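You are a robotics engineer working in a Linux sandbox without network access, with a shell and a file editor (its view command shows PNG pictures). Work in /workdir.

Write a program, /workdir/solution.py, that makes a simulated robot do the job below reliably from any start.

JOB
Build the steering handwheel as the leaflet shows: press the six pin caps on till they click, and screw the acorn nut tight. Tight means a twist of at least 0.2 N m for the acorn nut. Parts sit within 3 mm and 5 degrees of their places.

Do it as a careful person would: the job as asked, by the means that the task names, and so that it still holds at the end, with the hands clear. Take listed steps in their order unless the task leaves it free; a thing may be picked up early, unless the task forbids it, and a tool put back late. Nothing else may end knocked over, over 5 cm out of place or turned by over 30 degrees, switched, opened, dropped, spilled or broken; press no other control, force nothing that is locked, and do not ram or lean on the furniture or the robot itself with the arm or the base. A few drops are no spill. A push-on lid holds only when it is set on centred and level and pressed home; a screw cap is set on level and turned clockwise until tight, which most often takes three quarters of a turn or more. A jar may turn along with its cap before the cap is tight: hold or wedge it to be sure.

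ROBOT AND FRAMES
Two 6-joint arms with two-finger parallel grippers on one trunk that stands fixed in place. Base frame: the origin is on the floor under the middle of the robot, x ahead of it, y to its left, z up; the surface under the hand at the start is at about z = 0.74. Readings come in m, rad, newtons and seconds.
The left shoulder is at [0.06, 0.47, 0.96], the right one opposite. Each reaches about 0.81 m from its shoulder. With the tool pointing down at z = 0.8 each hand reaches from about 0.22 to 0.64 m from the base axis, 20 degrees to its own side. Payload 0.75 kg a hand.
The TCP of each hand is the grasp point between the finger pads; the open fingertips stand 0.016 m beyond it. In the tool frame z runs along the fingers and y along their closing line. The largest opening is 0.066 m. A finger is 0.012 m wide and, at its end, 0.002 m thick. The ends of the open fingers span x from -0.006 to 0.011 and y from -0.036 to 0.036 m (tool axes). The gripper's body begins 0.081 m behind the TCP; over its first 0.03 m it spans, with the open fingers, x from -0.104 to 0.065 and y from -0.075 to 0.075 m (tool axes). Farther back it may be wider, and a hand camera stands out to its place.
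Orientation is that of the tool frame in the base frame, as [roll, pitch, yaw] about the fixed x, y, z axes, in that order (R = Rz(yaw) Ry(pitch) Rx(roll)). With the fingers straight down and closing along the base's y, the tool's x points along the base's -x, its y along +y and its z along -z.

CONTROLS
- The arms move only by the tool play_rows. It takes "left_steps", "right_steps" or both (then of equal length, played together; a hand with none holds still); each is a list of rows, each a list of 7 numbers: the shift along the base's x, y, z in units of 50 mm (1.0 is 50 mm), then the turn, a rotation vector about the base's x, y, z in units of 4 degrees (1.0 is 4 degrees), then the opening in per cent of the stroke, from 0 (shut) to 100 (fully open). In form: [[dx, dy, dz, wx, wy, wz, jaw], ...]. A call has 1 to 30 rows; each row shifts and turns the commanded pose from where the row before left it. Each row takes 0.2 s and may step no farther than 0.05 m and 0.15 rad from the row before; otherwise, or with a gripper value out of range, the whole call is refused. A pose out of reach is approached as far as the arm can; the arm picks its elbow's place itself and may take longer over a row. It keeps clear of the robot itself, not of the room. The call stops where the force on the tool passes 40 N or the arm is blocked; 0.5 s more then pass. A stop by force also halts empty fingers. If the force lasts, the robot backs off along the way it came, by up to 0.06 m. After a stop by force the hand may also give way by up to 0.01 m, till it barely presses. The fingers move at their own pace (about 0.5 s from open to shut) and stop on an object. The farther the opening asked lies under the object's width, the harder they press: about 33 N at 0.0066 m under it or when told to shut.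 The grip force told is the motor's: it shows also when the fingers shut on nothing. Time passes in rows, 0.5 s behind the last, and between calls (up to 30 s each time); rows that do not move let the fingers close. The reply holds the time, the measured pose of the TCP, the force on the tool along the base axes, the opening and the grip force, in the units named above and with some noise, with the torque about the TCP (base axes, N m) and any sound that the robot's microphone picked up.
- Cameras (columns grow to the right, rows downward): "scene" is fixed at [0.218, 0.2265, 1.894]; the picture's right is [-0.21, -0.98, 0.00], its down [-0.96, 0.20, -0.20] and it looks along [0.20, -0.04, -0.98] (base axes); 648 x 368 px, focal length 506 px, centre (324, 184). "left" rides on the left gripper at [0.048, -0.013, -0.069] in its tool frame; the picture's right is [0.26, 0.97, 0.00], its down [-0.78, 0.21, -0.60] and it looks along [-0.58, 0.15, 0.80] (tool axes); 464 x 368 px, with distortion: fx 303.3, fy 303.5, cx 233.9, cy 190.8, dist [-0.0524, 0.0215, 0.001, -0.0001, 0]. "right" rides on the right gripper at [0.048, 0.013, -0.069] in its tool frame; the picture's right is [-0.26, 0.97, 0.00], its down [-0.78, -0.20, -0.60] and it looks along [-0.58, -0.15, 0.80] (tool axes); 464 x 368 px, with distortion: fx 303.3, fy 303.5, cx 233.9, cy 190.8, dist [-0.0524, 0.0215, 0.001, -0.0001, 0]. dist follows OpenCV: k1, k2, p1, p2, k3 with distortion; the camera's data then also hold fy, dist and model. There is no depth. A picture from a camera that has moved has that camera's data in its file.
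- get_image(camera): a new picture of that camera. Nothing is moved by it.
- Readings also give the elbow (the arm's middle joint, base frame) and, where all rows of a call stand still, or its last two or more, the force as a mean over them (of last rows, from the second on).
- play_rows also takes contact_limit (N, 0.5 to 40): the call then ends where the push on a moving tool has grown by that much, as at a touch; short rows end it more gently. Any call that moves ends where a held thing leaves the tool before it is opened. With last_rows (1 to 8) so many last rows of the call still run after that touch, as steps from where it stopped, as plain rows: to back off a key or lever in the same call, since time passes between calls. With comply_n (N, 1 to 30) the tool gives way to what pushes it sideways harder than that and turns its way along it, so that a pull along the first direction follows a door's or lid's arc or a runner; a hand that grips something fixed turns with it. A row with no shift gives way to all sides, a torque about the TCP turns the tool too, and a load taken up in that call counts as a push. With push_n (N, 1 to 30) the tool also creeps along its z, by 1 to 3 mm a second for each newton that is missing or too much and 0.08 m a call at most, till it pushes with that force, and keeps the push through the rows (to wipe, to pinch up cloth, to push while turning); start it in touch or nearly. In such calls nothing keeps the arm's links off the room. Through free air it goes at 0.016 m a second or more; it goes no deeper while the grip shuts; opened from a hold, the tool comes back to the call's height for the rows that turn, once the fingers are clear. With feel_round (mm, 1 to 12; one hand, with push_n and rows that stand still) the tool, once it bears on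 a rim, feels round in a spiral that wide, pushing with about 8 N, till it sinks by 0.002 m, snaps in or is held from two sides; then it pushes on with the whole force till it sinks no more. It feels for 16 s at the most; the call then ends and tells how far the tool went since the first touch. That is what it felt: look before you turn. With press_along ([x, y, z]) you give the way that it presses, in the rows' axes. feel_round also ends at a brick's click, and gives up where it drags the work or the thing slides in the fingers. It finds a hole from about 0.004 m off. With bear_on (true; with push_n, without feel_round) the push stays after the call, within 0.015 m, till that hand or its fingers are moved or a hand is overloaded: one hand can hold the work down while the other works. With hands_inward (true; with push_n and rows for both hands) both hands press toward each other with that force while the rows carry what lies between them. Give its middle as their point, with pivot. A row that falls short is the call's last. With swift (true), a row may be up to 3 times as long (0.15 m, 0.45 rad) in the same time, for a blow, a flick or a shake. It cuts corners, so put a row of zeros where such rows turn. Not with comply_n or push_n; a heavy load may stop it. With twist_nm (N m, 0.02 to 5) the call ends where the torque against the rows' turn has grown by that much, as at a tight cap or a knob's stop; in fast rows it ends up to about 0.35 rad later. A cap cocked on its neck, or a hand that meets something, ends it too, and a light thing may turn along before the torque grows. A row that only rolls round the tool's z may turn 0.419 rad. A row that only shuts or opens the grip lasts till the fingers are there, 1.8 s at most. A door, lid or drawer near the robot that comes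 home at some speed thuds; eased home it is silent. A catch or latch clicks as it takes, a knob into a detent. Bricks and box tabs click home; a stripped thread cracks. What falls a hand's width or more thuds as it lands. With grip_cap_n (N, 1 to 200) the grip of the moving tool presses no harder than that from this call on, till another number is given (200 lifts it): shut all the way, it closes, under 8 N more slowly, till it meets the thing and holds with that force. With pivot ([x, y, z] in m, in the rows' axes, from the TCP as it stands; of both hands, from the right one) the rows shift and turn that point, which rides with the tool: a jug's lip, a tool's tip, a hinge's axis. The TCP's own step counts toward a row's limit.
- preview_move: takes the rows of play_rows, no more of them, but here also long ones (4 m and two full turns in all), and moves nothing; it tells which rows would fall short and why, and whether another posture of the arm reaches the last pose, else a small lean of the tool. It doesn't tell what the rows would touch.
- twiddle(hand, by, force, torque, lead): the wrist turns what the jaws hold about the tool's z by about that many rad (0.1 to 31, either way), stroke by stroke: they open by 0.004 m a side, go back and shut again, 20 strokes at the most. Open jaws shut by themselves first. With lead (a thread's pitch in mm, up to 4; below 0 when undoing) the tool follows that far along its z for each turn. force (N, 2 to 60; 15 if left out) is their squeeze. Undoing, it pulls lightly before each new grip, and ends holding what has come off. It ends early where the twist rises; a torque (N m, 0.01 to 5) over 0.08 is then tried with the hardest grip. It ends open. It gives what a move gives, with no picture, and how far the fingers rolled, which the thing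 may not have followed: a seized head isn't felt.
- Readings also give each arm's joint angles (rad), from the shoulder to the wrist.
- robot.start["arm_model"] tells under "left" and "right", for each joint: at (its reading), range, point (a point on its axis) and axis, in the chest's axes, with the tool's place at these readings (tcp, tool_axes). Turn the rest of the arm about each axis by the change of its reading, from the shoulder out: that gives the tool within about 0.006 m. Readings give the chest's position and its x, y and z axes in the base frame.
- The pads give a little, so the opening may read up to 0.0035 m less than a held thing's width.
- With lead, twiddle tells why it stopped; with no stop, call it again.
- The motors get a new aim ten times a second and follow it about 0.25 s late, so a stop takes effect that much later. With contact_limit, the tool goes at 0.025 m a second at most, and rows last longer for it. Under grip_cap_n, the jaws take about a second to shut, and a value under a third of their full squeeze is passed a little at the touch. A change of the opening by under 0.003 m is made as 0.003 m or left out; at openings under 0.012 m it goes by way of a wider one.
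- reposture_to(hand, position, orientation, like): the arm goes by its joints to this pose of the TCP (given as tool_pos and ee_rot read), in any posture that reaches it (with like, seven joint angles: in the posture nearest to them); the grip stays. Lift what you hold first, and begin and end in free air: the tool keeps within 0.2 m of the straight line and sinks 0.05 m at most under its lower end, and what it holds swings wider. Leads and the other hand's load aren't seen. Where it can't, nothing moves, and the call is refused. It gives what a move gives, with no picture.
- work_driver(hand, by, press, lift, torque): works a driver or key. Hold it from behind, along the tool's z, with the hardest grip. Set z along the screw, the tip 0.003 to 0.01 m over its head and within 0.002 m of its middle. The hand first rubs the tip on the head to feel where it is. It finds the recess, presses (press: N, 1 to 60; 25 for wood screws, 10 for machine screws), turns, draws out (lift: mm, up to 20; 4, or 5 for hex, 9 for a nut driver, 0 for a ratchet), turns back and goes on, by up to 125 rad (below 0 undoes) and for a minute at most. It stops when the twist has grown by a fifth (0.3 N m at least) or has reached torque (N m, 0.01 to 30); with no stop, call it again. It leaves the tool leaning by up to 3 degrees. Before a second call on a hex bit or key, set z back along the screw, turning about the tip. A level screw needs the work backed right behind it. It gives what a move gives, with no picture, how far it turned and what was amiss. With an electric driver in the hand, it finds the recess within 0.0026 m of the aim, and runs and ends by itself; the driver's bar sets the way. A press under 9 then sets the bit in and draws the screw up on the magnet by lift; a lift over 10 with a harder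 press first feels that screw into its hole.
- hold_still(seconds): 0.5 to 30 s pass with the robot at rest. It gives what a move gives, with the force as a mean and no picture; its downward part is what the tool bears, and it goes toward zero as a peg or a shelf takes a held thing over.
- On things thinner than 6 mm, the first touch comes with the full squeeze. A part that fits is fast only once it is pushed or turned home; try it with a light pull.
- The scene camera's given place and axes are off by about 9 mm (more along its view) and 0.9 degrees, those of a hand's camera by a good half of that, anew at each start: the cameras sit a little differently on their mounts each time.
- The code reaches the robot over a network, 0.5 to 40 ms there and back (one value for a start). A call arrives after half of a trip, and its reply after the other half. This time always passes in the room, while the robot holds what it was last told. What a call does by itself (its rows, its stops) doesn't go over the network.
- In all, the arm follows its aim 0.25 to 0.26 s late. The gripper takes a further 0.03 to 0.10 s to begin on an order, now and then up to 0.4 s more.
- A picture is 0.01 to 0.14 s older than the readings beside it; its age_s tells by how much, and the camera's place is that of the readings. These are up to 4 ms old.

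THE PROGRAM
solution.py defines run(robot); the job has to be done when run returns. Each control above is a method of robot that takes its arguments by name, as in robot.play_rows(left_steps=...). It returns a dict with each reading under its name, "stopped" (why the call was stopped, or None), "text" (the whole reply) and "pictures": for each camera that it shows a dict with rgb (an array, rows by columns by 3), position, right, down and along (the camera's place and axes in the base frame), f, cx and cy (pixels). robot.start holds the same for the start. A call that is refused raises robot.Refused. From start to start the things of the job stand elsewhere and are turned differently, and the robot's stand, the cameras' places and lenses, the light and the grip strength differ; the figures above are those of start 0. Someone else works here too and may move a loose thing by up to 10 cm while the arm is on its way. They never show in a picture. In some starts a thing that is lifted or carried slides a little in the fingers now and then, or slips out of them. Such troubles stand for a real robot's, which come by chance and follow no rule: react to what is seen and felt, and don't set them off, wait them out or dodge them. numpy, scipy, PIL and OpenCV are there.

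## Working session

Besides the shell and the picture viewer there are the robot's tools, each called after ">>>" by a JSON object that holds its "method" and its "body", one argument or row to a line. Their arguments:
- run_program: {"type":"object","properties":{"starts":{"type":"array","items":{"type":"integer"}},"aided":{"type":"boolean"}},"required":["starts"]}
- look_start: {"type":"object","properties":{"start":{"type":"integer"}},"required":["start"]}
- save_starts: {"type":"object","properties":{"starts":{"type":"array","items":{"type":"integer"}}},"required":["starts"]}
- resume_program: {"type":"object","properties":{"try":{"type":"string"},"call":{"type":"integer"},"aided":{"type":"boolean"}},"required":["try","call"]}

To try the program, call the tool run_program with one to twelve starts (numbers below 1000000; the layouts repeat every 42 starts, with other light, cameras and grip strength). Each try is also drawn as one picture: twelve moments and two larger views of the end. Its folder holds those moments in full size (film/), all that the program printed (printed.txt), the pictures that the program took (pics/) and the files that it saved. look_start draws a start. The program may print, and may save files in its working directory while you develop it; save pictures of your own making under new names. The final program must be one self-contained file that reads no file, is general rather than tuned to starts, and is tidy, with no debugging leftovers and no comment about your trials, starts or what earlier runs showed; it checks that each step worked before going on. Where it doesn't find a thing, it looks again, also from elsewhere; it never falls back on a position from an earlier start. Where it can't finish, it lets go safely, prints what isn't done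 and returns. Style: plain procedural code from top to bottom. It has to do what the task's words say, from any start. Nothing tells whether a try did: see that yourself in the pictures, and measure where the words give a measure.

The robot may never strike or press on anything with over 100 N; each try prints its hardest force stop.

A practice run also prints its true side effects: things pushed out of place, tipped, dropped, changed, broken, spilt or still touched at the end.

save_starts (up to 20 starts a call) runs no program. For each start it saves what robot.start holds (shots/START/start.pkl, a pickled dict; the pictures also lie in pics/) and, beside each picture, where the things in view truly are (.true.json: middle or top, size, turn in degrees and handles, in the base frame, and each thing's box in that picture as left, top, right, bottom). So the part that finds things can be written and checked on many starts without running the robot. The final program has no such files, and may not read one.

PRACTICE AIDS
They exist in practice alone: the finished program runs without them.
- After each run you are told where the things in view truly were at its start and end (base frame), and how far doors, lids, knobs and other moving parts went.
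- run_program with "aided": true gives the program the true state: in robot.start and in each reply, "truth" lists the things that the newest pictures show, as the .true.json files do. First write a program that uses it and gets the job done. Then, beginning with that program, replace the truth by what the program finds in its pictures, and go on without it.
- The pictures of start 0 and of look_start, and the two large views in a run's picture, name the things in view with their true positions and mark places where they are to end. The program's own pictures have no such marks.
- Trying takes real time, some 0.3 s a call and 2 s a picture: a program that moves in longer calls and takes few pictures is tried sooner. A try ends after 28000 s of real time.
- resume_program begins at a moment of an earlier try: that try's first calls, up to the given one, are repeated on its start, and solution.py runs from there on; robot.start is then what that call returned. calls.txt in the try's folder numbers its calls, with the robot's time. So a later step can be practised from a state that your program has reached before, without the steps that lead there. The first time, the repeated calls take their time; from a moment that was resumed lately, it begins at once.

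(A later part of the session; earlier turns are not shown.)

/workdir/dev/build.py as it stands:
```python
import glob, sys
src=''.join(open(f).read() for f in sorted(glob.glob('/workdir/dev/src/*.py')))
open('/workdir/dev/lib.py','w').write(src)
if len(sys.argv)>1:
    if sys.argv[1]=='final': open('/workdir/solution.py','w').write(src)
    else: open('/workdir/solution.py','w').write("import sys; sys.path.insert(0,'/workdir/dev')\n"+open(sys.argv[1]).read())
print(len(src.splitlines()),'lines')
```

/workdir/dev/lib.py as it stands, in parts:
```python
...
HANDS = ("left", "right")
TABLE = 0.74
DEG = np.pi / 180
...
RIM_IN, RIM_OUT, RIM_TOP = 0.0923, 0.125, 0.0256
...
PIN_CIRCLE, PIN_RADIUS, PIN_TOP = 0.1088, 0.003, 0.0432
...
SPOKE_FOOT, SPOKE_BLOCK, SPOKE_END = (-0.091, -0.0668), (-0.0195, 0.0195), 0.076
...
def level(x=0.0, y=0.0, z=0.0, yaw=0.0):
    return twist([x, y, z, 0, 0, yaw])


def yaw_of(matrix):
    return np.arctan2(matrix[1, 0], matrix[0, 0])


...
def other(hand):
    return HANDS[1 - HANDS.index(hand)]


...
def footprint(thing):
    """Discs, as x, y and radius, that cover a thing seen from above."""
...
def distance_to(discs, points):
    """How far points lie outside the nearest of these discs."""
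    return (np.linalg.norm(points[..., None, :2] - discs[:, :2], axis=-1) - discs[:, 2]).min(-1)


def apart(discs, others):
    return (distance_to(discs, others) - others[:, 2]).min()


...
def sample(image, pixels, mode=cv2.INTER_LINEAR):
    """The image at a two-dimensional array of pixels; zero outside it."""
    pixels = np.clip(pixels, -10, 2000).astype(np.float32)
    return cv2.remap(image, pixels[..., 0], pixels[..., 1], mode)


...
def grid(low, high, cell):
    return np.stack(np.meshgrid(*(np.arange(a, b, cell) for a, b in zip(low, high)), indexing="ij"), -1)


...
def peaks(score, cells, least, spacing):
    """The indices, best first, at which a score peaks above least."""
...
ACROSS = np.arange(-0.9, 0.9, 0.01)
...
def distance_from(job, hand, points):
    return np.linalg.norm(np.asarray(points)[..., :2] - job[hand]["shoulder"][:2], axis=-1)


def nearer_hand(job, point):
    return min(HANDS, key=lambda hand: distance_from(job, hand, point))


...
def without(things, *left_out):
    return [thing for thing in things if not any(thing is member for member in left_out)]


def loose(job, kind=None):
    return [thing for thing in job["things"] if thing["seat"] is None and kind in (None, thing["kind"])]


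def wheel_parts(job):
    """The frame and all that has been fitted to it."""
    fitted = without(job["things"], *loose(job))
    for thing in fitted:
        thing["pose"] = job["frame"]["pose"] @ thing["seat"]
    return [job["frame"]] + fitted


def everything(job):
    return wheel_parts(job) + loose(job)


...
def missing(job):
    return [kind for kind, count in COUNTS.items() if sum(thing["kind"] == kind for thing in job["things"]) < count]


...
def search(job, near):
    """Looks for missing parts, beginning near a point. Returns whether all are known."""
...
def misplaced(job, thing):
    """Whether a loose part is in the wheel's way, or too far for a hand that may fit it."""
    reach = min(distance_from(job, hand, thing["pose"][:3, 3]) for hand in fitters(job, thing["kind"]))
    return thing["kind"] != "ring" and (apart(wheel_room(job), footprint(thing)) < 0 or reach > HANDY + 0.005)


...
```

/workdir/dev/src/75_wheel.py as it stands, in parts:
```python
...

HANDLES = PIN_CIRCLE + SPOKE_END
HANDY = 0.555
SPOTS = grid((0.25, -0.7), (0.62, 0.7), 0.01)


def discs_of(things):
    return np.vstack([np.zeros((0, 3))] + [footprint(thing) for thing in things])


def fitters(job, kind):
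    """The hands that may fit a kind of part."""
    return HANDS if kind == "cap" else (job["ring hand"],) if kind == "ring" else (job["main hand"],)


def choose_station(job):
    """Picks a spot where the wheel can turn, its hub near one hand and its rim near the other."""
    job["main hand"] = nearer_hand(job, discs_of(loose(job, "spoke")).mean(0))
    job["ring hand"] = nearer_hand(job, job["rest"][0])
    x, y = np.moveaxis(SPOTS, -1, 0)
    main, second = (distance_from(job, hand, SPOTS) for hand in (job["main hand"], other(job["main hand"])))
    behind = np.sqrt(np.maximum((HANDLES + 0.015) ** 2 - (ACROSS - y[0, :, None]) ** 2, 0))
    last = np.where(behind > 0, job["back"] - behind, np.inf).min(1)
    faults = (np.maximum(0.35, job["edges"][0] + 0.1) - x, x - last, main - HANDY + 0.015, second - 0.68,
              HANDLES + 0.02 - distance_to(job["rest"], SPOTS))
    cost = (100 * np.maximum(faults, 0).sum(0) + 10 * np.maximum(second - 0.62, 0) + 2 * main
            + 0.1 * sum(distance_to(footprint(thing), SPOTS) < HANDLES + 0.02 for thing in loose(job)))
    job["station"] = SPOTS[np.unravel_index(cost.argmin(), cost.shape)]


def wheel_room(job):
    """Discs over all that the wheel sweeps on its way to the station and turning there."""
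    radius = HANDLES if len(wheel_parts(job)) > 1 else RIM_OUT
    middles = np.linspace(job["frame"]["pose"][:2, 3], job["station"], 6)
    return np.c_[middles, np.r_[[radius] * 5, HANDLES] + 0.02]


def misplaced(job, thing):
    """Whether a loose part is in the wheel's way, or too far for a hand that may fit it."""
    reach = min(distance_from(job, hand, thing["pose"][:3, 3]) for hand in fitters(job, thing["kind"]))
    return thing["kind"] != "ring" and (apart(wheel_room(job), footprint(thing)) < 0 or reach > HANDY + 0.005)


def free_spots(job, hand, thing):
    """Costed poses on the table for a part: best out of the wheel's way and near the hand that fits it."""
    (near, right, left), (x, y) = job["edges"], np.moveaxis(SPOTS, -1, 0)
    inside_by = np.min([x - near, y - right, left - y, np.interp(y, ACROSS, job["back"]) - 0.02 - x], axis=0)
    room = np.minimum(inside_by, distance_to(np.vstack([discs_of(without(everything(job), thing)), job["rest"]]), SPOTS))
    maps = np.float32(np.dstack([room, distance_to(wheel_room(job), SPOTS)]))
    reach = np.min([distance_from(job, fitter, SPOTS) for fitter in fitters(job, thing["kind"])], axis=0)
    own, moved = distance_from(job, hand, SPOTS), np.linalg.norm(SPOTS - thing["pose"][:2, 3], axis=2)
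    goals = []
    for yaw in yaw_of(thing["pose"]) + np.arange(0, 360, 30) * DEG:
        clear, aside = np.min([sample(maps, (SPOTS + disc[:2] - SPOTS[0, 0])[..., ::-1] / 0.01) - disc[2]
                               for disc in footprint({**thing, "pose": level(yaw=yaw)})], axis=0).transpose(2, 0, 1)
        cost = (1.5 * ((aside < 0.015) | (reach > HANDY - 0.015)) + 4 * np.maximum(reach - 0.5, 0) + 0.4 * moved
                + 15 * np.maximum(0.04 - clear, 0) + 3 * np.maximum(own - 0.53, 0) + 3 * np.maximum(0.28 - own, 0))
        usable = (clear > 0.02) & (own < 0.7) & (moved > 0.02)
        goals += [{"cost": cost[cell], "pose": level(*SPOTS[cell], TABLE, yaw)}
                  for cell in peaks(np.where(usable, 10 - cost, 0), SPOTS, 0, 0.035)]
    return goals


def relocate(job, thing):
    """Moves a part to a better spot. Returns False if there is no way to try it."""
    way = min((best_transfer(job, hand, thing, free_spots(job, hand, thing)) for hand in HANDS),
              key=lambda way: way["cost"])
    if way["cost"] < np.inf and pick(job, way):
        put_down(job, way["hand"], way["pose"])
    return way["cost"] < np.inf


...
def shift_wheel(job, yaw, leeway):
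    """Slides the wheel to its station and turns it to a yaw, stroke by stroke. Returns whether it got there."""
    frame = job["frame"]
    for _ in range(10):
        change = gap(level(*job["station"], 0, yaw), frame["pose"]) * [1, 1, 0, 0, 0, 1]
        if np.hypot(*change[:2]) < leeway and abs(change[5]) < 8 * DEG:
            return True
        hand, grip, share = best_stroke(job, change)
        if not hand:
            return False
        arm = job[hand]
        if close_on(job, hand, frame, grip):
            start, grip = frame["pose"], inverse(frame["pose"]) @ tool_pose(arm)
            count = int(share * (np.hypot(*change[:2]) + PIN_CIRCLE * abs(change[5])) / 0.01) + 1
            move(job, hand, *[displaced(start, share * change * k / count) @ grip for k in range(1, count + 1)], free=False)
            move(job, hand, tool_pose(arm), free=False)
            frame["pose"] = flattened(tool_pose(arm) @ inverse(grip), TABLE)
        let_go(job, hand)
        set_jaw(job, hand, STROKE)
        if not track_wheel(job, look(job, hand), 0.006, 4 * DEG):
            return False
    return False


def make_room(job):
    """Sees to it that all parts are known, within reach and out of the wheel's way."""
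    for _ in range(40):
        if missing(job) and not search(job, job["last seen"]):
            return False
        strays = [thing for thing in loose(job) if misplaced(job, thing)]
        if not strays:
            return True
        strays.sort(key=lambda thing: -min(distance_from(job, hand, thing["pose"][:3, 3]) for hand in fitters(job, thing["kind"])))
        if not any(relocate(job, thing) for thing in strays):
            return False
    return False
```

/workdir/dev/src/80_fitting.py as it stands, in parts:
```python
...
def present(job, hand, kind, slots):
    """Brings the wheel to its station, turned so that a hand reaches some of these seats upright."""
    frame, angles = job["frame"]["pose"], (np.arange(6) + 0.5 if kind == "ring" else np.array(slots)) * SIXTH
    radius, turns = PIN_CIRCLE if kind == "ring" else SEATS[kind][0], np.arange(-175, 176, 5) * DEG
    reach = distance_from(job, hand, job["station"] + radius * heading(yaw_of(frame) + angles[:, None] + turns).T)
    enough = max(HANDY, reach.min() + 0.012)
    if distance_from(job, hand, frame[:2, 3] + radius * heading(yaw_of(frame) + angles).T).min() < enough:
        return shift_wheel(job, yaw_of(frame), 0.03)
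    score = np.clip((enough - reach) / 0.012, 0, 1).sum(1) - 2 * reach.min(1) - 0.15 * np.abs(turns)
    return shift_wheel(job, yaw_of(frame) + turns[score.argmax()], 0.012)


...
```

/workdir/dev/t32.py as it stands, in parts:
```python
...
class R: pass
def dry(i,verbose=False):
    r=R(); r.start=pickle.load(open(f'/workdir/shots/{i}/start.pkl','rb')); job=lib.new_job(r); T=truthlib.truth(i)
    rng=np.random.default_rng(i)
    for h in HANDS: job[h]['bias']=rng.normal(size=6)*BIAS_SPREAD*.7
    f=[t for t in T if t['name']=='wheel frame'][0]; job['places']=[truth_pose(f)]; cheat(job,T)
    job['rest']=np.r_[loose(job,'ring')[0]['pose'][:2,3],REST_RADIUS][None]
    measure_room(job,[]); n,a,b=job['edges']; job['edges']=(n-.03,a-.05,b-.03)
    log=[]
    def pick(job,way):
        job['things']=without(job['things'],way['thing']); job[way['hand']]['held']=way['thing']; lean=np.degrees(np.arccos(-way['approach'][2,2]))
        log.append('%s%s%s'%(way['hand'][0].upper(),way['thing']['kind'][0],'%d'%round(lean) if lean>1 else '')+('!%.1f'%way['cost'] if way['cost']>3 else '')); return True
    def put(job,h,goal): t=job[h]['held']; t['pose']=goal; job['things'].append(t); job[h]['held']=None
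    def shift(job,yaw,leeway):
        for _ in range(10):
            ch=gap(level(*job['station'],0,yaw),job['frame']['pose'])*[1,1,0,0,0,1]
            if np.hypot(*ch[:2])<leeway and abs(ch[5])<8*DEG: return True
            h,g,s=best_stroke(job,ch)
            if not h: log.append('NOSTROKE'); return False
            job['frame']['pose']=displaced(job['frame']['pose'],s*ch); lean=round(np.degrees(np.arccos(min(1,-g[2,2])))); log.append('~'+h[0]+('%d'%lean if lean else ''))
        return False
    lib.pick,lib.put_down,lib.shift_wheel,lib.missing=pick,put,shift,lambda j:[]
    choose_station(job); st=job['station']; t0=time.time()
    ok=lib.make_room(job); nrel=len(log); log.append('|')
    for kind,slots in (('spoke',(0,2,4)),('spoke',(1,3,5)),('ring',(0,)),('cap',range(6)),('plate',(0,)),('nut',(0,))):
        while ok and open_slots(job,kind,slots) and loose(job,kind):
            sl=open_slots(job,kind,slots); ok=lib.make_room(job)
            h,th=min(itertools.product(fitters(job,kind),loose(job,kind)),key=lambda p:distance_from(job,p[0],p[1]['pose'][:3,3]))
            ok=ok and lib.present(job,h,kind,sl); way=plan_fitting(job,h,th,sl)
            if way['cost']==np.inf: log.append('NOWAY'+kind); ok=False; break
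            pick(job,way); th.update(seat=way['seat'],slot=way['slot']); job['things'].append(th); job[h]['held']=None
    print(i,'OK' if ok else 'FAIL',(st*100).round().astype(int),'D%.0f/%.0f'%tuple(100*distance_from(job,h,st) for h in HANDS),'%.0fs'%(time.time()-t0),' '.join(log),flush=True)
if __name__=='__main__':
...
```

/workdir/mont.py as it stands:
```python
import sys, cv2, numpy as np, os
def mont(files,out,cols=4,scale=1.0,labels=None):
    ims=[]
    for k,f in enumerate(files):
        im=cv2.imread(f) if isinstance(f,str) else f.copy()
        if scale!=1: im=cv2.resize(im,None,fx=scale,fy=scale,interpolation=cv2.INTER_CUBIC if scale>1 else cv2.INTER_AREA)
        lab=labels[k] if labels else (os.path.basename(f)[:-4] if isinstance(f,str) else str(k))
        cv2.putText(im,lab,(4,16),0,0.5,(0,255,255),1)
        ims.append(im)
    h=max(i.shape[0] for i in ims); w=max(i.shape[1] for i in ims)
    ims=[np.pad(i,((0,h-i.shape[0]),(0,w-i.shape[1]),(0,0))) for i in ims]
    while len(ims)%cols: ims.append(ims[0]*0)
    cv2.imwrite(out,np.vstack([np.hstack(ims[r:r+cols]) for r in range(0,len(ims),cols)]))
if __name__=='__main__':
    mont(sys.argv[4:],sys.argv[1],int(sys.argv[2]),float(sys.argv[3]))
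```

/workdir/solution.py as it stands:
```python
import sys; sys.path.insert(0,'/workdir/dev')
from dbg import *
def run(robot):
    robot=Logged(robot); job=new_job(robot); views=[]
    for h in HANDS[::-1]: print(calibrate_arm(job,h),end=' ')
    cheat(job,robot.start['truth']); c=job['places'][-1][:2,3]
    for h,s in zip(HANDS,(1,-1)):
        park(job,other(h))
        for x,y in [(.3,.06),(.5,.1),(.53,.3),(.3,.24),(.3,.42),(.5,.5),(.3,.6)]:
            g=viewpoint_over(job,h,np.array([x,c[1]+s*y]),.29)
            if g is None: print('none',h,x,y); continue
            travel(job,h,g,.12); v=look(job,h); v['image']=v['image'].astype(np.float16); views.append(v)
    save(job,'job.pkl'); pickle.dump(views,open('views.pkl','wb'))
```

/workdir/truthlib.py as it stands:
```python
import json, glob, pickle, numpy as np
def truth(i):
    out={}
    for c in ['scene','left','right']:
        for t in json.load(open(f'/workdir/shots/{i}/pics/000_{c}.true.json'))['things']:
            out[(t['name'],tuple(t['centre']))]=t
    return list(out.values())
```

View /tmp/m.png

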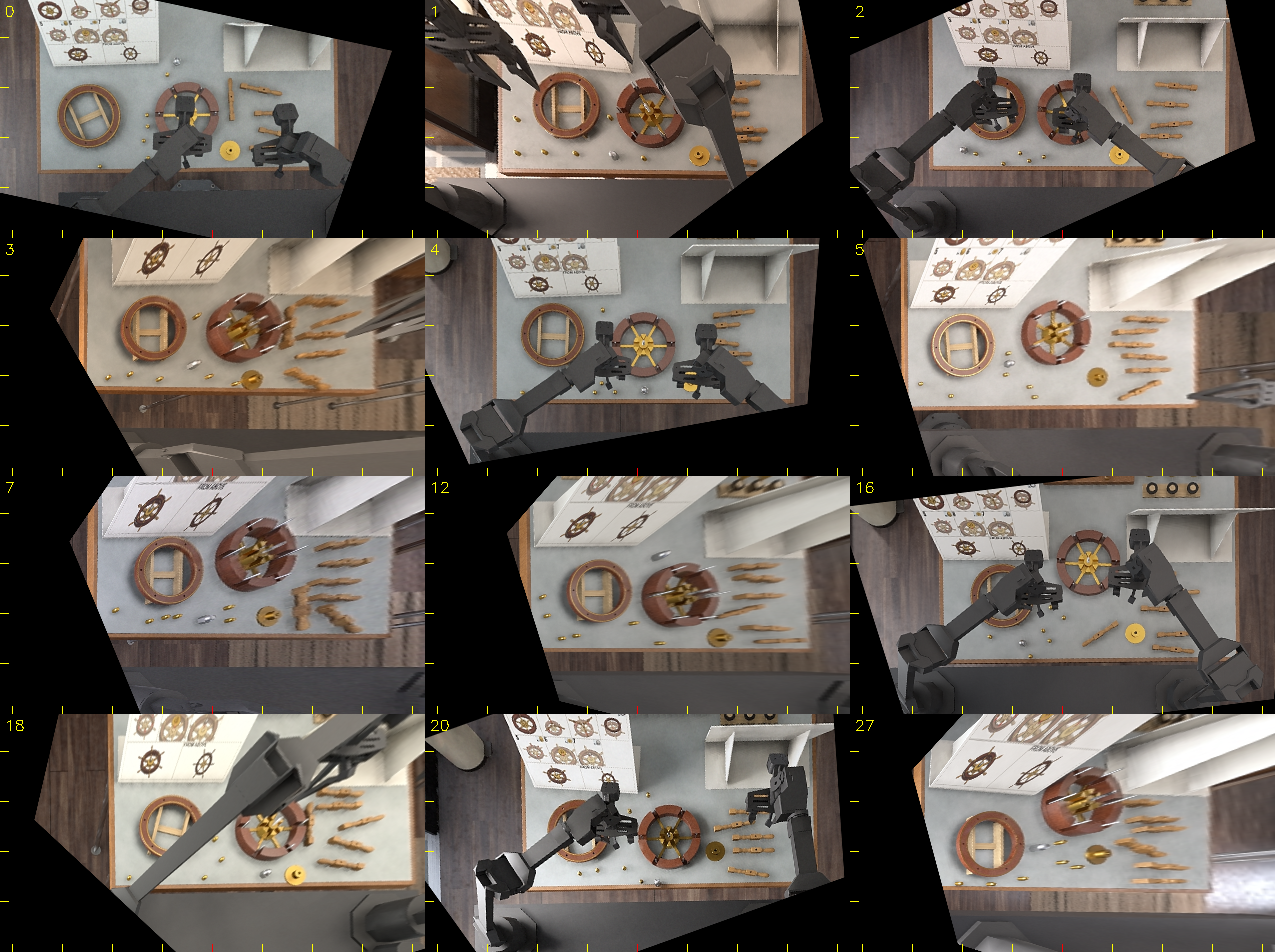

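```bash
cd /workdir/dev; python - <<'EOF'
p='src/75_wheel.py'; s=open(p).read()
a=s.index('def free_spots'); b=s.index('def relocate')
s=s[:a]+'''def free_spots(job, hand, thing):
    """Costed poses for a part that are out of the wheel's way and handy, or else nearer the hand that fits it."""
    (near, right, left), (x, y) = job["edges"], np.moveaxis(SPOTS, -1, 0)
    margin = np.min([x - near, y - right, left - y, np.interp(y, ACROSS, job["back"]) - 0.01 - x], axis=0) + 0.008
    taken = np.vstack([discs_of(without(everything(job), thing)), job["rest"]])
    maps = np.float32(np.dstack([np.minimum(margin, distance_to(taken, SPOTS)), distance_to(wheel_room(job), SPOTS)]))
    reach, own = fitting_reach(job, thing["kind"], SPOTS), distance_from(job, hand, SPOTS)
    nearer = reach < fitting_reach(job, thing["kind"], thing["pose"][:3, 3]) - 0.04
    moved, goals = np.linalg.norm(SPOTS - thing["pose"][:2, 3], axis=2), []
    for yaw in yaw_of(thing["pose"]) + np.arange(0, 360, 30) * DEG:
        discs = footprint({**thing, "pose": level(yaw=yaw)})
        clear, aside = np.min([sample(maps, (SPOTS + disc[:2] - SPOTS[0, 0])[..., ::-1] / 0.01) - disc[2]
                               for disc in discs], axis=0).transpose(2, 0, 1)
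        final = (aside > 0.012) & (reach < HANDY - 0.012)
        cost = (1.5 * ~final + 4 * np.maximum(reach - 0.5, 0) + 0.4 * moved + 15 * np.maximum(0.035 - clear, 0)
                + 3 * np.maximum(own - 0.53, 0) + 3 * np.maximum(0.25 - own, 0))
        usable = (clear > 0.018) & (own < 0.7) & (final | (nearer & (hand not in fitters(job, thing["kind"]))))
        goals += [{"cost": cost[cell], "pose": level(*SPOTS[cell], TABLE, yaw)}
                  for cell in peaks(np.where(usable, 10 - cost, 0), SPOTS, 0, 0.035)]
    return goals


'''+s[b:]
s=s.replace('''def choose_station''','''def fitting_reach(job, kind, points):
    return np.min([distance_from(job, hand, points) for hand in fitters(job, kind)], axis=0)


def choose_station''')
s=s.replace('''    reach = min(distance_from(job, hand, thing["pose"][:3, 3]) for hand in fitters(job, thing["kind"]))
''','''    reach = fitting_reach(job, thing["kind"], thing["pose"][:3, 3])
''')
s=s.replace('''-min(distance_from(job, hand, thing["pose"][:3, 3]) for hand in fitters(job, thing["kind"])))''','''-fitting_reach(job, thing["kind"], thing["pose"][:3, 3]))''')
s=s.replace('SPOTS = grid((0.25, -0.7), (0.62, 0.7), 0.01)','SPOTS = grid((0.2, -0.85), (0.75, 0.85), 0.01)')
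open(p,'w').write(s)
p='t32.py'; s=open(p).read()
s=s.replace("job['edges']=(n-.03,a-.05,b-.03)","fy=job['places'][0][1,3]; job['edges']=(n-.015,min(a-.02,fy-.56),max(b+.02,fy+.56))")
open(p,'w').write(s)
EOF
python build.py; export OMP_NUM_THREADS=1 OPENBLAS_NUM_THREADS=1; (python t32.py $(seq 0 20) > /tmp/a.txt 2>&1 &  python t32.py $(seq 21 41) > /tmp/b.txt 2>&1; wait); cat /tmp/a.txt /tmp/b.txt | cut -c1-170
```

```text
1613 lines
0 FAIL [36 -7] D62/50 4s Rs30 Rs10 Rs |
1 OK [37 -8] D63/50 13s Rn10 Lc Rc Rp | ~r Rs Rs ~r Rs Rs Rs ~r Rs10 Lr Lc ~r Lc Lc ~r Lc Rc ~r Lc Rp Rn
2 OK [36 -7] D62/50 17s Ln Rn Lc Lc Rp | ~r Rs Rs ~r Rs Rs Rs10 ~r Rs10 Lr Lc Lc ~r Lc Lc ~r Lc Rp Rn
3 FAIL [44 -9] D68/54 4s Ln Rs20 Rn30 Rs10 Rs20 Lc Rc Rs |
4 FAIL [42 -7] D65/54 3s Rs10 Rs Rn Lc Lc |
5 OK [37 -4] D60/53 18s Ln Rn Lc Lc Rp | ~l Rs Rs ~r Rs Rs Rs ~r Rs10 Lr Lc Lc ~r Lc Lc ~r Lc Lc Rp Rn
6 OK [39 -5] D62/53 9s Lc30 Rs14 Lc Rn Lc Lc | ~r Rs Rs ~r Rs Rs Rs ~r Rs Lr Lc Lc ~r Lc Lc ~r Lc Lc Rp Rn
7 OK [ 40 -10] D66/50 11s Rn10 Rs10 Rc Rc Rp | ~r Rs Rs ~r Rs Rs Rs ~r Rs Lr Lc ~r Lc ~r Lc ~r Lc ~r Rc Rc Rp Rn
8 OK [39 -5] D62/53 14s Rs10 Rs10 Rn Lc Lc Rc Rp40 | ~r Rs Rs ~r Rs Rs Rs ~r Rs Lr Lc Lc ~r Lc Lc ~r Lc Rc Rp10 Rn
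9 FAIL [42 -7] D65/54 5s Ln20 Rs14 Lc Lc Rn Rs Rs |
10 FAIL [41 -6] D64/54 2s Rn30 Rs10 Lc10 Rc Rs |
11 FAIL [ 35 -13] D67/45 2s Lc Lc Rn Rs |
12 FAIL [ 35 -15] D68/43 2s Rc Rc Rs Rp |
13 FAIL [36 -7] D62/50 3s Ln Lc30 Rn Rs Rc Lc |
14 OK [40 -8] D65/52 17s Lc20 Rs10 Rs Rn | ~r Rs Rs ~r Rs Rs Rs ~r Rs Lr Lc ~r Lc ~r Lc ~r Lc ~r Lc ~r Lc Rp Rn
15 OK [35 -4] D59/52 13s Ln Rn Lc Rc Rp | ~r Rs Rs ~r Rs Rs Rs ~l Rs10 Lr Lc Lc ~r Lc Lc Lc Rc Rp Rn
16 OK [ 35 -11] D65/46 22s Rn30 Lc10 Rc Lc Lc Rs Rp | ~r Rs Rs Rs Rs Rs ~r Rs10 Lr Rc ~r Lc ~r Lc ~r Lc ~r Lc ~r Lc Rp Rn
17 OK [41 -7] D64/53 10s Rs10 Rc Lc Rp Lc Rn | ~r Rs Rs ~r Rs Rs Rs ~r Rs Lr Rc Lc ~r Lc ~r Lc ~r Lc Rp Rn
18 FAIL [ 35 -12] D66/45 3s Lc10 Rc Lc Rn Rp |
19 OK [36 -6] D61/51 9s Lc Rn Rc Rp | ~r Rs Rs ~r Rs Rs Rs ~r Rs10 Lr Lc Rc Lc ~r Lc Lc ~r Lc Rp Rn
20 FAIL [35 -8] D62/49 2s Lc30 Lc Lc Rn Rp |
21 OK [36 -7] D62/50 9s Ln Rn Lc Lc Rp Lc Rs | ~r Rs Rs ~r Rs Rs Rs ~r Rs10 Lr Lc Lc ~r Lc Lc ~r Lc Lc Rp Rn
22 FAIL [40 -5] D62/54 5s Ln Rs10 Rn Rc Lc Rs Rs |
23 FAIL [36 -7] D62/50 3s Ln Rs10 Lc Rn Lc |
24 FAIL [41 -6] D64/54 4s Rs20 Lc Lc Lc Rn |
25 FAIL [35 -3] D58/53 3s Ln Lc Rn Lc Rs Lc |
26 FAIL [ 41 -10] D67/51 3s Rn40 Lc30 Rs10 Lc10 Lc |
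27 FAIL [36 -7] D62/50 8s Rn40 Lc10 Rs10 Lc Rc Lp40 Lp40 |
28 FAIL [39 -5] D62/53 3s Rs10 Rs Rn Lc Rc Lc Lc |
29 OK [36 -9] D64/48 18s Rn Lc Lc Rc Rp | ~r Rs Rs ~r Rs Rs Rs10 ~r Rs Lr Rc Lc ~r Lc Lc ~r Lc Rp Rn
30 OK [ 35 -14] D68/44 16s Lc20 Rn10 Lc Rc | ~r Rs Rs Rs Rs Rs Rs10 Lr Rc ~r Lc10 ~r Lc ~r Lc10 ~r Lc10 ~r Lc10 Rp Rn
31 OK [ 36 -10] D64/48 12s Lc Lc Rs Rn Rp | ~r Rs Rs ~r Rs Rs Rs ~r Rs Lr Lc ~r Lc ~r Lc ~r Lc ~r Lc Rp Rn
32 FAIL [41 -6] D64/54 1s Rn30 Rs10 Rc |
33 FAIL [35 -7] D61/49 2s Rn Rs Rs |
34 OK [38 -6] D62/52 10s Rs20 Rn20 Lc Rp Lc Rs Rs | ~r Rs Rs ~r Rs Rs Rs ~r Rs Lr Lc Lc ~r Lc Lc ~r Lc Lc Rp Rn
35 OK [35 -7] D61/49 13s Ln Lc10 Rn Rs Lc Rs Rp | ~r Rs Rs ~r Rs Rs Rs ~r Rs10 Lr Lc Lc ~r Lc Lc ~r Lc Lc Rp Rn
36 OK [42 -8] D66/53 19s Lc20 Rs10 Lc Rc Rp | ~r Rs Rs ~r Rs Rs ~r Rs Rs Lr Lc ~r Lc ~r Lc Rc ~r Lc ~r Lc Rp Rn
37 FAIL [41 -6] D64/54 6s Ln10 Rs20 Rc Rn Lc Rp40 Rs |
38 OK [35 -5] D60/51 15s Lc30 Lc Lc Rn Rp | ~r Rs Rs ~r Rs Rs Rs ~l Rs10 Lr Lc Lc ~r Lc Lc ~r Lc Lc Rp Rn
39 FAIL [45 -9] D68/54 3s Rs20 Lc30 Rn20 |
40 FAIL [40 -5] D62/54 2s Rs10 Lc Rn Rs Lc |
41 OK [41 -8] D65/52 14s Ln Lc30 Rs10 Lc Lc Rn Rc Lc | ~r Rs Rs ~r Rs Rs Rs ~r Rs Lr Lc ~r Lc ~r Lc ~r Lc ~r Rc ~r Lc Rp Rn
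```

```bash
cd /workdir/dev; cat >> dbg.py <<'EOF'
def draw(job,s=330):
    im=np.full((int(.7*s),int(1.5*s),3),235,np.uint8); P=lambda p:(int((.75-p[1])*s),int((.85-p[0])*s))
    def discs(d,c,t=1):
        for x in d: cv2.circle(im,P(x),int(x[2]*s),c,t)
    if 'edges' in job: n,r,l=job['edges']; cv2.rectangle(im,P((n,r)),P((1,l)),(90,90,90))
    cv2.polylines(im,[np.array([P(p) for p in zip(job['back'],ACROSS)])],False,(200,0,200))
    for h in HANDS: discs([np.r_[job[h]['shoulder'][:2],HANDY]],(200,200,120))
    if 'station' in job: discs(wheel_room(job)[[0,-1]],(0,160,0))
    for t in everything(job): discs(footprint(t),(0,0,255) if 'station' in job and t.get('seat',0) is None and misplaced(job,t) else (0,0,0),1 if t['kind'] in('frame','ring','nut') else -1)
    return im
EOF
python - <<'EOF'
p='t32.py'; s=open(p).read()
s=s.replace("    print(i,'OK'","    cv2.imwrite(f'/tmp/plan{i}.png',first)\n    print(i,'OK'").replace("nrel=len(log);","first=draw(job);")
open(p,'w').write(s)
EOF
export OMP_NUM_THREADS=1 OPENBLAS_NUM_THREADS=1; (python t32.py 0 3 4 9 10 11 > /tmp/a.txt 2>&1 &  python t32.py 12 20 27 32 33 39 > /tmp/b.txt 2>&1; wait); cd /tmp; python /workdir/mont.py m.png 3 1 plan{0,3,4,9,10,11,12,20,27,32,33,39}.png
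```

```text
(no output)
```

View /tmp/m.png

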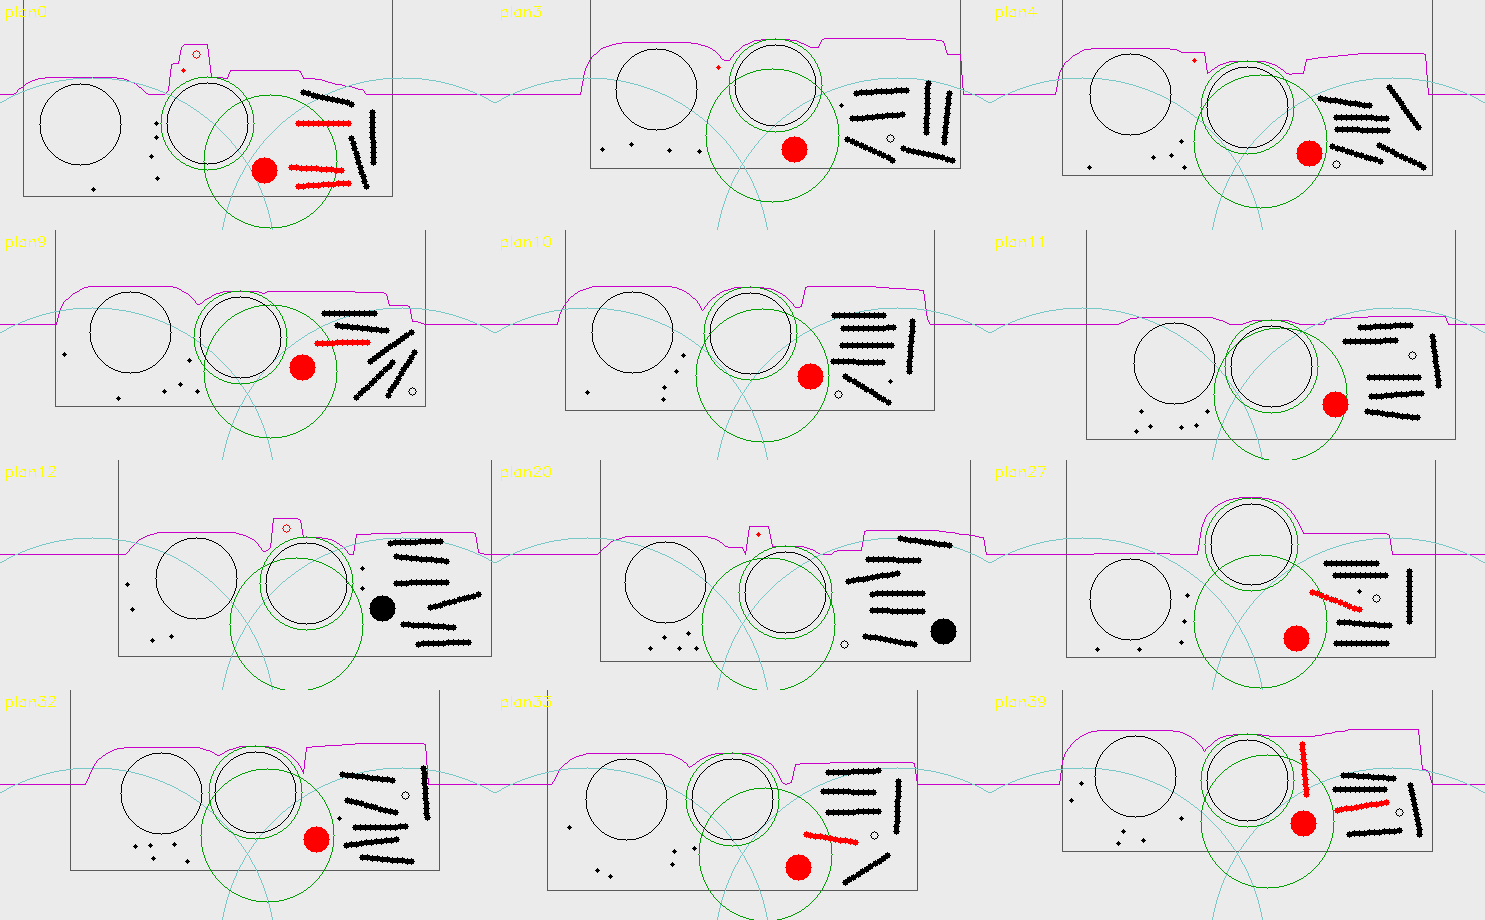

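```bash
cd /workdir/dev; python - <<'EOF'
p='src/75_wheel.py'; s=open(p).read()
a=s.index('HANDLES = '); b=s.index('def relocate')
s=s[:a]+'''HANDLES = PIN_CIRCLE + SPOKE_END
HANDY = 0.555
SPOTS = grid((0.2, -0.85), (0.75, 0.85), 0.01)
# How much trouble it is to find a part another spot, and the gap that it needs round it.
BULK = {"spoke": 0.25, "plate": 0.15, "nut": 0.06, "cap": 0.06, "ring": 0.0}
ELBOW_ROOM = {"spoke": 0.012, "plate": 0.008, "nut": 0.016, "cap": 0.016}


def discs_of(things):
    return np.vstack([np.zeros((0, 3))] + [footprint(thing) for thing in things])


def fitters(job, kind):
    """The hands that may fit a kind of part."""
    return HANDS if kind == "cap" else (job["ring hand"],) if kind == "ring" else (job["main hand"],)


def fitting_reach(job, kind, points):
    return np.min([distance_from(job, hand, points) for hand in fitters(job, kind)], axis=0)


def choose_stations(job):
    """Picks two spots where the wheel can turn: one beside the spokes, and one for when they are gone.

    At the second, one hand reaches the hub and the other the rim.
    """
    job["main hand"] = nearer_hand(job, discs_of(loose(job, "spoke")).mean(0))
    job["ring hand"] = nearer_hand(job, job["rest"][0])
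    x, y = np.moveaxis(SPOTS, -1, 0)
    main, second = (distance_from(job, hand, SPOTS) for hand in (job["main hand"], other(job["main hand"])))
    behind = np.sqrt(np.maximum((HANDLES + 0.012) ** 2 - (ACROSS - y[0, :, None]) ** 2, 0))
    last = np.where(behind > 0, job["back"] - behind, np.inf).min(1)
    faults = np.maximum([max(0.35, job["edges"][0] + 0.1) - x, x - last, main - 0.65,
                         HANDLES + 0.02 - distance_to(job["rest"], SPOTS)], 0).sum(0)
    blockers = sum(BULK[thing["kind"]] * (distance_to(footprint(thing), SPOTS) < HANDLES + 0.016) for thing in loose(job))
    early = 100 * faults + 2 * main + 10 * np.maximum(main - 0.62, 0) + blockers
    late = 100 * (faults + np.maximum(main - HANDY + 0.015, 0)) + 2 * main + 10 * np.maximum(second - 0.62, 0)
    job["stations"] = [SPOTS[np.unravel_index(cost.argmin(), cost.shape)] for cost in (early, late)]


def wheel_room(job, count=1):
    """Discs over all that the wheel sweeps on its way to so many of its stations, and turning there."""
    stations = job["stations"][:count]
    radius = HANDLES if len(wheel_parts(job)) > 1 else RIM_OUT
    way = np.c_[np.linspace(job["frame"]["pose"][:2, 3], stations[0], 5), np.full(5, radius)]
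    return np.vstack([way, np.c_[np.linspace(stations[0], stations[-1], 3), np.full(3, HANDLES)]]) + [0, 0, 0.016]


def blocking(job, thing):
    return thing["kind"] != "ring" and apart(wheel_room(job), footprint(thing)) < 0


def remote(job, thing):
    return thing["kind"] != "ring" and fitting_reach(job, thing["kind"], thing["pose"][:3, 3]) > HANDY + 0.01


def free_spots(job, hand, thing):
    """Costed poses for a part that are out of the wheel's way and handy, or else nearer the hand that fits it."""
    kind, (near, right, left), (x, y) = thing["kind"], job["edges"], np.moveaxis(SPOTS, -1, 0)
    margin = np.min([x - near, y - right, left - y, np.interp(y, ACROSS, job["back"]) - 0.01 - x], axis=0)
    taken = np.vstack([discs_of(without(everything(job), thing)), job["rest"]])
    maps = np.float32(np.dstack([np.minimum(margin + 0.006, distance_to(taken, SPOTS))]
                                + [distance_to(wheel_room(job, count), SPOTS) for count in (1, 2)]))
    reach, own = fitting_reach(job, kind, SPOTS), distance_from(job, hand, SPOTS)
    relay = (reach < fitting_reach(job, kind, thing["pose"][:3, 3]) - 0.04) & (hand not in fitters(job, kind))
    moved, goals = np.linalg.norm(SPOTS - thing["pose"][:2, 3], axis=2), []
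    for yaw in np.arange(0, 360, 30) * DEG + (0 if kind == "spoke" else yaw_of(thing["pose"])):
        clear, aside, later = np.min([sample(maps, (SPOTS + disc[:2] - SPOTS[0, 0])[..., ::-1] / 0.01) - disc[2]
                                      for disc in footprint({**thing, "pose": level(yaw=yaw)})], axis=0).transpose(2, 0, 1)
        final = (aside > 0.007) & (reach < HANDY - 0.005)
        cost = (1.5 * ~final + 0.5 * (later < 0.007) * (kind != "spoke") + 4 * np.maximum(reach - 0.5, 0) + 0.3 * moved
                + 15 * np.maximum(ELBOW_ROOM[kind] + 0.012 - clear, 0) + 3 * np.maximum(own - 0.53, 0)
                + 3 * np.maximum(0.22 - own, 0))
        usable = (clear > ELBOW_ROOM[kind]) & (own < 0.7) & (final | relay)
        goals += [{"cost": cost[cell], "pose": level(*SPOTS[cell], TABLE, yaw)}
                  for cell in peaks(np.where(usable, 10 - cost, 0), SPOTS, 0, 0.035)]
    return goals


'''+s[b:]
s=s.replace('job["station"], 0, yaw','job["stations"][0], 0, yaw')
a=s.index('def make_room')
s=s[:a]+'''def make_room(job):
    """Finds missing parts, and moves those that are far off or in the wheel's way. Returns whether it is free."""
    for _ in range(30):
        if missing(job) and not search(job, job["last seen"]):
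            return False
        strays = [thing for thing in loose(job) if blocking(job, thing) or remote(job, thing)]
        strays.sort(key=lambda thing: -BULK[thing["kind"]] - 0.1 * blocking(job, thing))
        if not any(relocate(job, thing) for thing in strays):
            break
    return not any(blocking(job, thing) for thing in loose(job))
'''
open(p,'w').write(s)
p='src/80_fitting.py'; s=open(p).read()
s=s.replace('job["station"] +','job["stations"][0] +'); open(p,'w').write(s)
p='dbg.py'; s=open(p).read()
s=s.replace("if 'station' in job: discs(wheel_room(job)[[0,-1]],(0,160,0))","if 'stations' in job: discs(wheel_room(job,2)[[0,5,-1]],(0,160,0))").replace("if 'station' in job and t.get('seat',0) is None and misplaced(job,t)","if 'stations' in job and t.get('seat',0) is None and (blocking(job,t) or remote(job,t))")
open(p,'w').write(s)
p='t32.py'; s=open(p).read()
s=s.replace("job['station'],0","job['stations'][0],0").replace("choose_station(job); st=job['station']","choose_stations(job); st=list(job['stations'])")
s=s.replace("log.append('|')","log.append('|'); ok=ok and shift(job,yaw_of(job['frame']['pose']),.012)")
s=s.replace("        while ok and open_slots","        if kind=='ring' and ok: del job['stations'][0]; log.append('|'); ok=lib.make_room(job) and shift(job,yaw_of(job['frame']['pose']),.012)\n        while ok and open_slots")
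s=s.replace("(st*100).round().astype(int),'D%.0f/%.0f'%tuple(100*distance_from(job,h,st) for h in HANDS)","*['D%.0f/%.0f'%tuple(100*distance_from(job,h,q) for h in HANDS) for q in st]")
s=s.replace("cv2.imwrite(f'/tmp/plan{i}.png',first)","cv2.imwrite(f'/tmp/plan{i}.png',first if ok else draw(job))")
open(p,'w').write(s)
EOF
python build.py; export OMP_NUM_THREADS=1 OPENBLAS_NUM_THREADS=1; (python t32.py $(seq 0 20) > /tmp/a.txt 2>&1 &  python t32.py $(seq 21 41) > /tmp/b.txt 2>&1; wait); cat /tmp/a.txt /tmp/b.txt | sed 's/ ~[rl]/~/g; s/ R\([a-z]\)/ \1/g; s/ L\([a-z]\)/ \U\1/g' | cut -c1-170
```

```text
1622 lines
0 FAIL D104/31 D62/50 6s P10 |
1 FAIL D124/40 D63/50 6s n10 |
2 FAIL D124/40 D62/50 5s s N |
3 FAIL D67/54 D68/54 4s s10 s20 s20 c C N n10 |
4 OK D65/54 D65/54 15s s10 p C n |~ C40 s s~ s s~ s s | R C~ C~ C~ C~ C~ C p n
5 FAIL D116/36 D61/51 6s s s s N n40 |
6 OK D72/45 D62/53 11s s14 p n C30 |~ s s s s s s | C C C~ R C C~ C C~ C C p n
7 OK D68/49 D66/50 15s s10 p c c n10 |~ s s~ s s s~ s |~ R C~ C~ C~ C~ c c p n
8 OK D58/57 D62/53 16s s10 s10 p C C c n |~ s~ s s s~~ s s |~ R C~ C C~ C C~ c p n
9 OK D60/58 D65/54 22s s14 p20 C C c N10 n |~ s~~ s s s~15~ s s |~ R C c~ C~ C~ C~ C p n
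10 OK D63/55 D64/54 11s s10 p c n30 C10 |~ s s~ s s~ s s | R C~ C c C~ C C p n
11 FAIL D127/42 D67/45 3s s |
12 OK D79/37 D70/43 22s s p c |~ n40 s s s s s s10 | C10~ R30 c~ C10~ C10~ C10~ C10~ C10 p n
13 FAIL D124/40 D62/50 11s s s C30 N N n30 |
14 FAIL D76/43 D65/52 2s s s10 n C20 |
15 FAIL D122/38 D61/49 7s s s s s c N n20 |
16 FAIL D127/42 D65/46 11s s s s s10 C10 N |~ s s s s s s | C C10 C N N10 N30 N40!3.2
17 OK D65/54 D64/53 13s s10 p C c C n |~ s s~ s s~ s s | R C~ C~ C c~ C p n
18 FAIL D131/45 D66/45 7s s s p20 s C10 |
19 FAIL D120/36 D61/49 6s s s n |
20 FAIL D126/41 D62/49 5s s s s C30 |
21 FAIL D131/45 D62/50 4s s s s s N20 |
22 OK D59/59 D62/54 22s s10 p C C C c N n10 |~ s~~ s s s~15~ s s |~ R C c~ C C~ C~ C p n
23 FAIL D121/38 D62/50 7s s s s10 N |
24 OK D64/53 D64/54 10s s20 p C C C n |~ s s~ s s s~ s | R C~ C C~ C C~ C p n
25 FAIL D121/37 D61/49 3s s s s N20 |
26 FAIL D69/49 D66/52 16s s10 p C10 C C30 n40 |~ s s~ s s s~ s |~ R C~ C~ C~ C~ C~ NOWAYcap
27 FAIL D119/37 D62/50 7s s s s p C10 N10 |
28 OK D60/55 D62/53 15s s10 p C C c C n |~ s s~ s s~ s s |~ R C c~ C C~ C~ C p n
29 FAIL D129/43 D64/48 3s s |
30 OK D75/39 D69/44 23s p c C20 n10 |~ s s s s s s10 | C~ R30~ C10~ C10~ C10~ C10 c~ C10 p n
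31 FAIL D126/41 D62/50 7s s p s |
32 OK D66/52 D64/54 16s s10 p20 c n30 |~ s s~ s s s~ s |~ R C~ C C~ C C~ c p10 n
33 FAIL D117/35 D61/49 4s s s p |
34 FAIL D115/35 D62/52 5s s s s s N30!3.2 |
35 FAIL D124/40 D61/49 3s s s s s C10 N |
36 FAIL D70/50 D65/54 3s s10 c n C20 |
37 OK D60/57 D64/54 19s s20 p C C C c N10 n |~ s~~ s s s~15~ s s |~ R C~ C c C~15~ C C p n
38 FAIL D120/36 D61/49 6s s s s n C30 |
39 FAIL D69/56 D70/54 2s s10 s20 n20 C30 |
40 OK D60/56 D62/54 18s s10 p C C n |~ s~ s s s~~ s s |~ R C~ C C~ C C~ C p n
41 OK D68/54 D65/52 16s s10 C C30 C c N n10 |~ s s~ s s~ s s | C~ R C~ C~ C~ C~ C~ c p n
```

```bash
cd /workdir/dev; python - <<'EOF'
p='src/75_wheel.py'; s=open(p).read()
s=s.replace('''main - 0.65,
''','''main - 0.65,
                         np.abs(y - job["frame"]["pose"][1, 3]) - 0.22,
''')
open(p,'w').write(s)
EOF
cat > dry.sh <<'EOF'
export OMP_NUM_THREADS=1 OPENBLAS_NUM_THREADS=1; cd /workdir/dev; python build.py
A=("$@"); n=$(( (${#A[@]}+1)/2 ))
(python t32.py ${A[@]:0:$n} > /tmp/a.txt 2>&1 &  python t32.py ${A[@]:$n} > /tmp/b.txt 2>&1; wait); cat /tmp/a.txt /tmp/b.txt | sed 's/ ~[rl]/~/g; s/ R\([a-z]\)/ \1/g; s/ L\([a-z]\)/ \U\1/g' | cut -c1-170
EOF
bash dry.sh 0 1 2 3 5 11 13 14 15 16 18 19 20 21 23 25 26 27 29 31 33 34 35 36 38 39; cd /tmp;  python /workdir/mont.py m.png 3 1 $(cat a.txt b.txt | grep FAIL | awk '{print "plan"$1".png"}' | head -12)
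```

```text
1623 lines
0 OK D49/63 D62/50 17s s30 s10 p C C |~ C40 s N40!5.1 N20 n~ s~ s s~ s~ s |~ R C C~ C C~ C C p n
1 OK D66/48 D63/50 15s p c n10 |~ s s~ s s s~ s10 | C~ R C~ C C~ C c~ C p n
2 OK D63/49 D62/50 12s p C N n |~ s s~ s s s10~ s10 | C R C C~ C C~ C p n
3 FAIL D67/54 D68/54 4s s10 s20 s20 c C N n10 |
5 OK D61/52 D61/51 10s p C C N n |~ s s~ s s s~ s10 | R C C~ C C~ C C p n
11 OK D71/41 D67/45 17s s p C n |~ s s s s s s10 | C~ R~ C~ C~ C~ C~ C~ C p n
13 OK D58/53 D62/50 13s p c C C C30 N n |~ s s~ s s s~ s10 |~ R C C c~ C C~ C p n
14 FAIL D76/43 D65/52 2s s s10 n C20 |
15 OK D59/52 D61/49 13s p C c N n |~ s s~ s s s~ s10 |~ R C C~ C C~ C c p n
16 OK D72/40 D65/46 17s s s p c C10 N |~ s s s s s s10 | C C n~ R~ C~ C~ C~ C c~ C p n
18 FAIL D68/43 D66/45 14s p c C10 n |~ s s s s s s10 | C~ R~ C c~ C~ C NOWAYcap
19 OK D61/51 D61/49 12s p c n |~ s s~ s s s~ s10 |~ R C c C~ C C~ C p n
20 OK D68/43 D62/49 11s p C C n C30 |~ c40 s s s s s s10 |~ R C C~ C C~ C~ c10 p n
21 OK D59/52 D62/50 13s p C C C N n |~ s s~ s s s~ s10 |~ R C C~ C C~ C C p n
23 OK D63/50 D62/50 14s p C C N n |~ s s~ s s s~ s10 |~ R C C~ C C~ C C p n
25 OK D57/54 D61/49 15s s C C C N n |~ s s~ s s s~ s | p~ R C C~ C C~ C C p n
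26 FAIL D69/49 D66/52 17s s10 p C10 C C30 n40 |~ s s~ s s s~ s |~ R C~ C~ C~ C~ C~ NOWAYcap
27 OK D58/53 D62/50 12s s10 p C10 C c n40 |~15 s s~ s s s~ s |~ R C C~ C C c~ C p n
29 OK D64/48 D64/48 12s p C c C n |~ s s~ s s s10~ s | R C c~ C C~ C p n
31 OK D70/43 D62/50 11s s p C n |~ s s s s s s | C C C~ R C C~ C C~ C p n
33 OK D54/56 D61/49 13s p C C C n |~ s~ s s s~~ s s10 |~ R C C~ C C~ C C p n
34 OK D57/57 D62/52 15s s s20 C C n20 |~ s~ s s s~~ s s | p~ R C~ C C~ C C~ C p n
35 OK D60/50 D61/49 11s s p C C C10 N n |~ s~ s s s s~ s10 | R C C~ C C~ C C p n
36 FAIL D70/50 D65/54 3s s10 c n C20 |
38 OK D60/51 D61/49 13s p C C n C30 |~ s s~ s s s~ s10 |~ R C C~ C C~ C C p n
39 FAIL D69/56 D70/54 2s s10 s20 n20 C30 |
```

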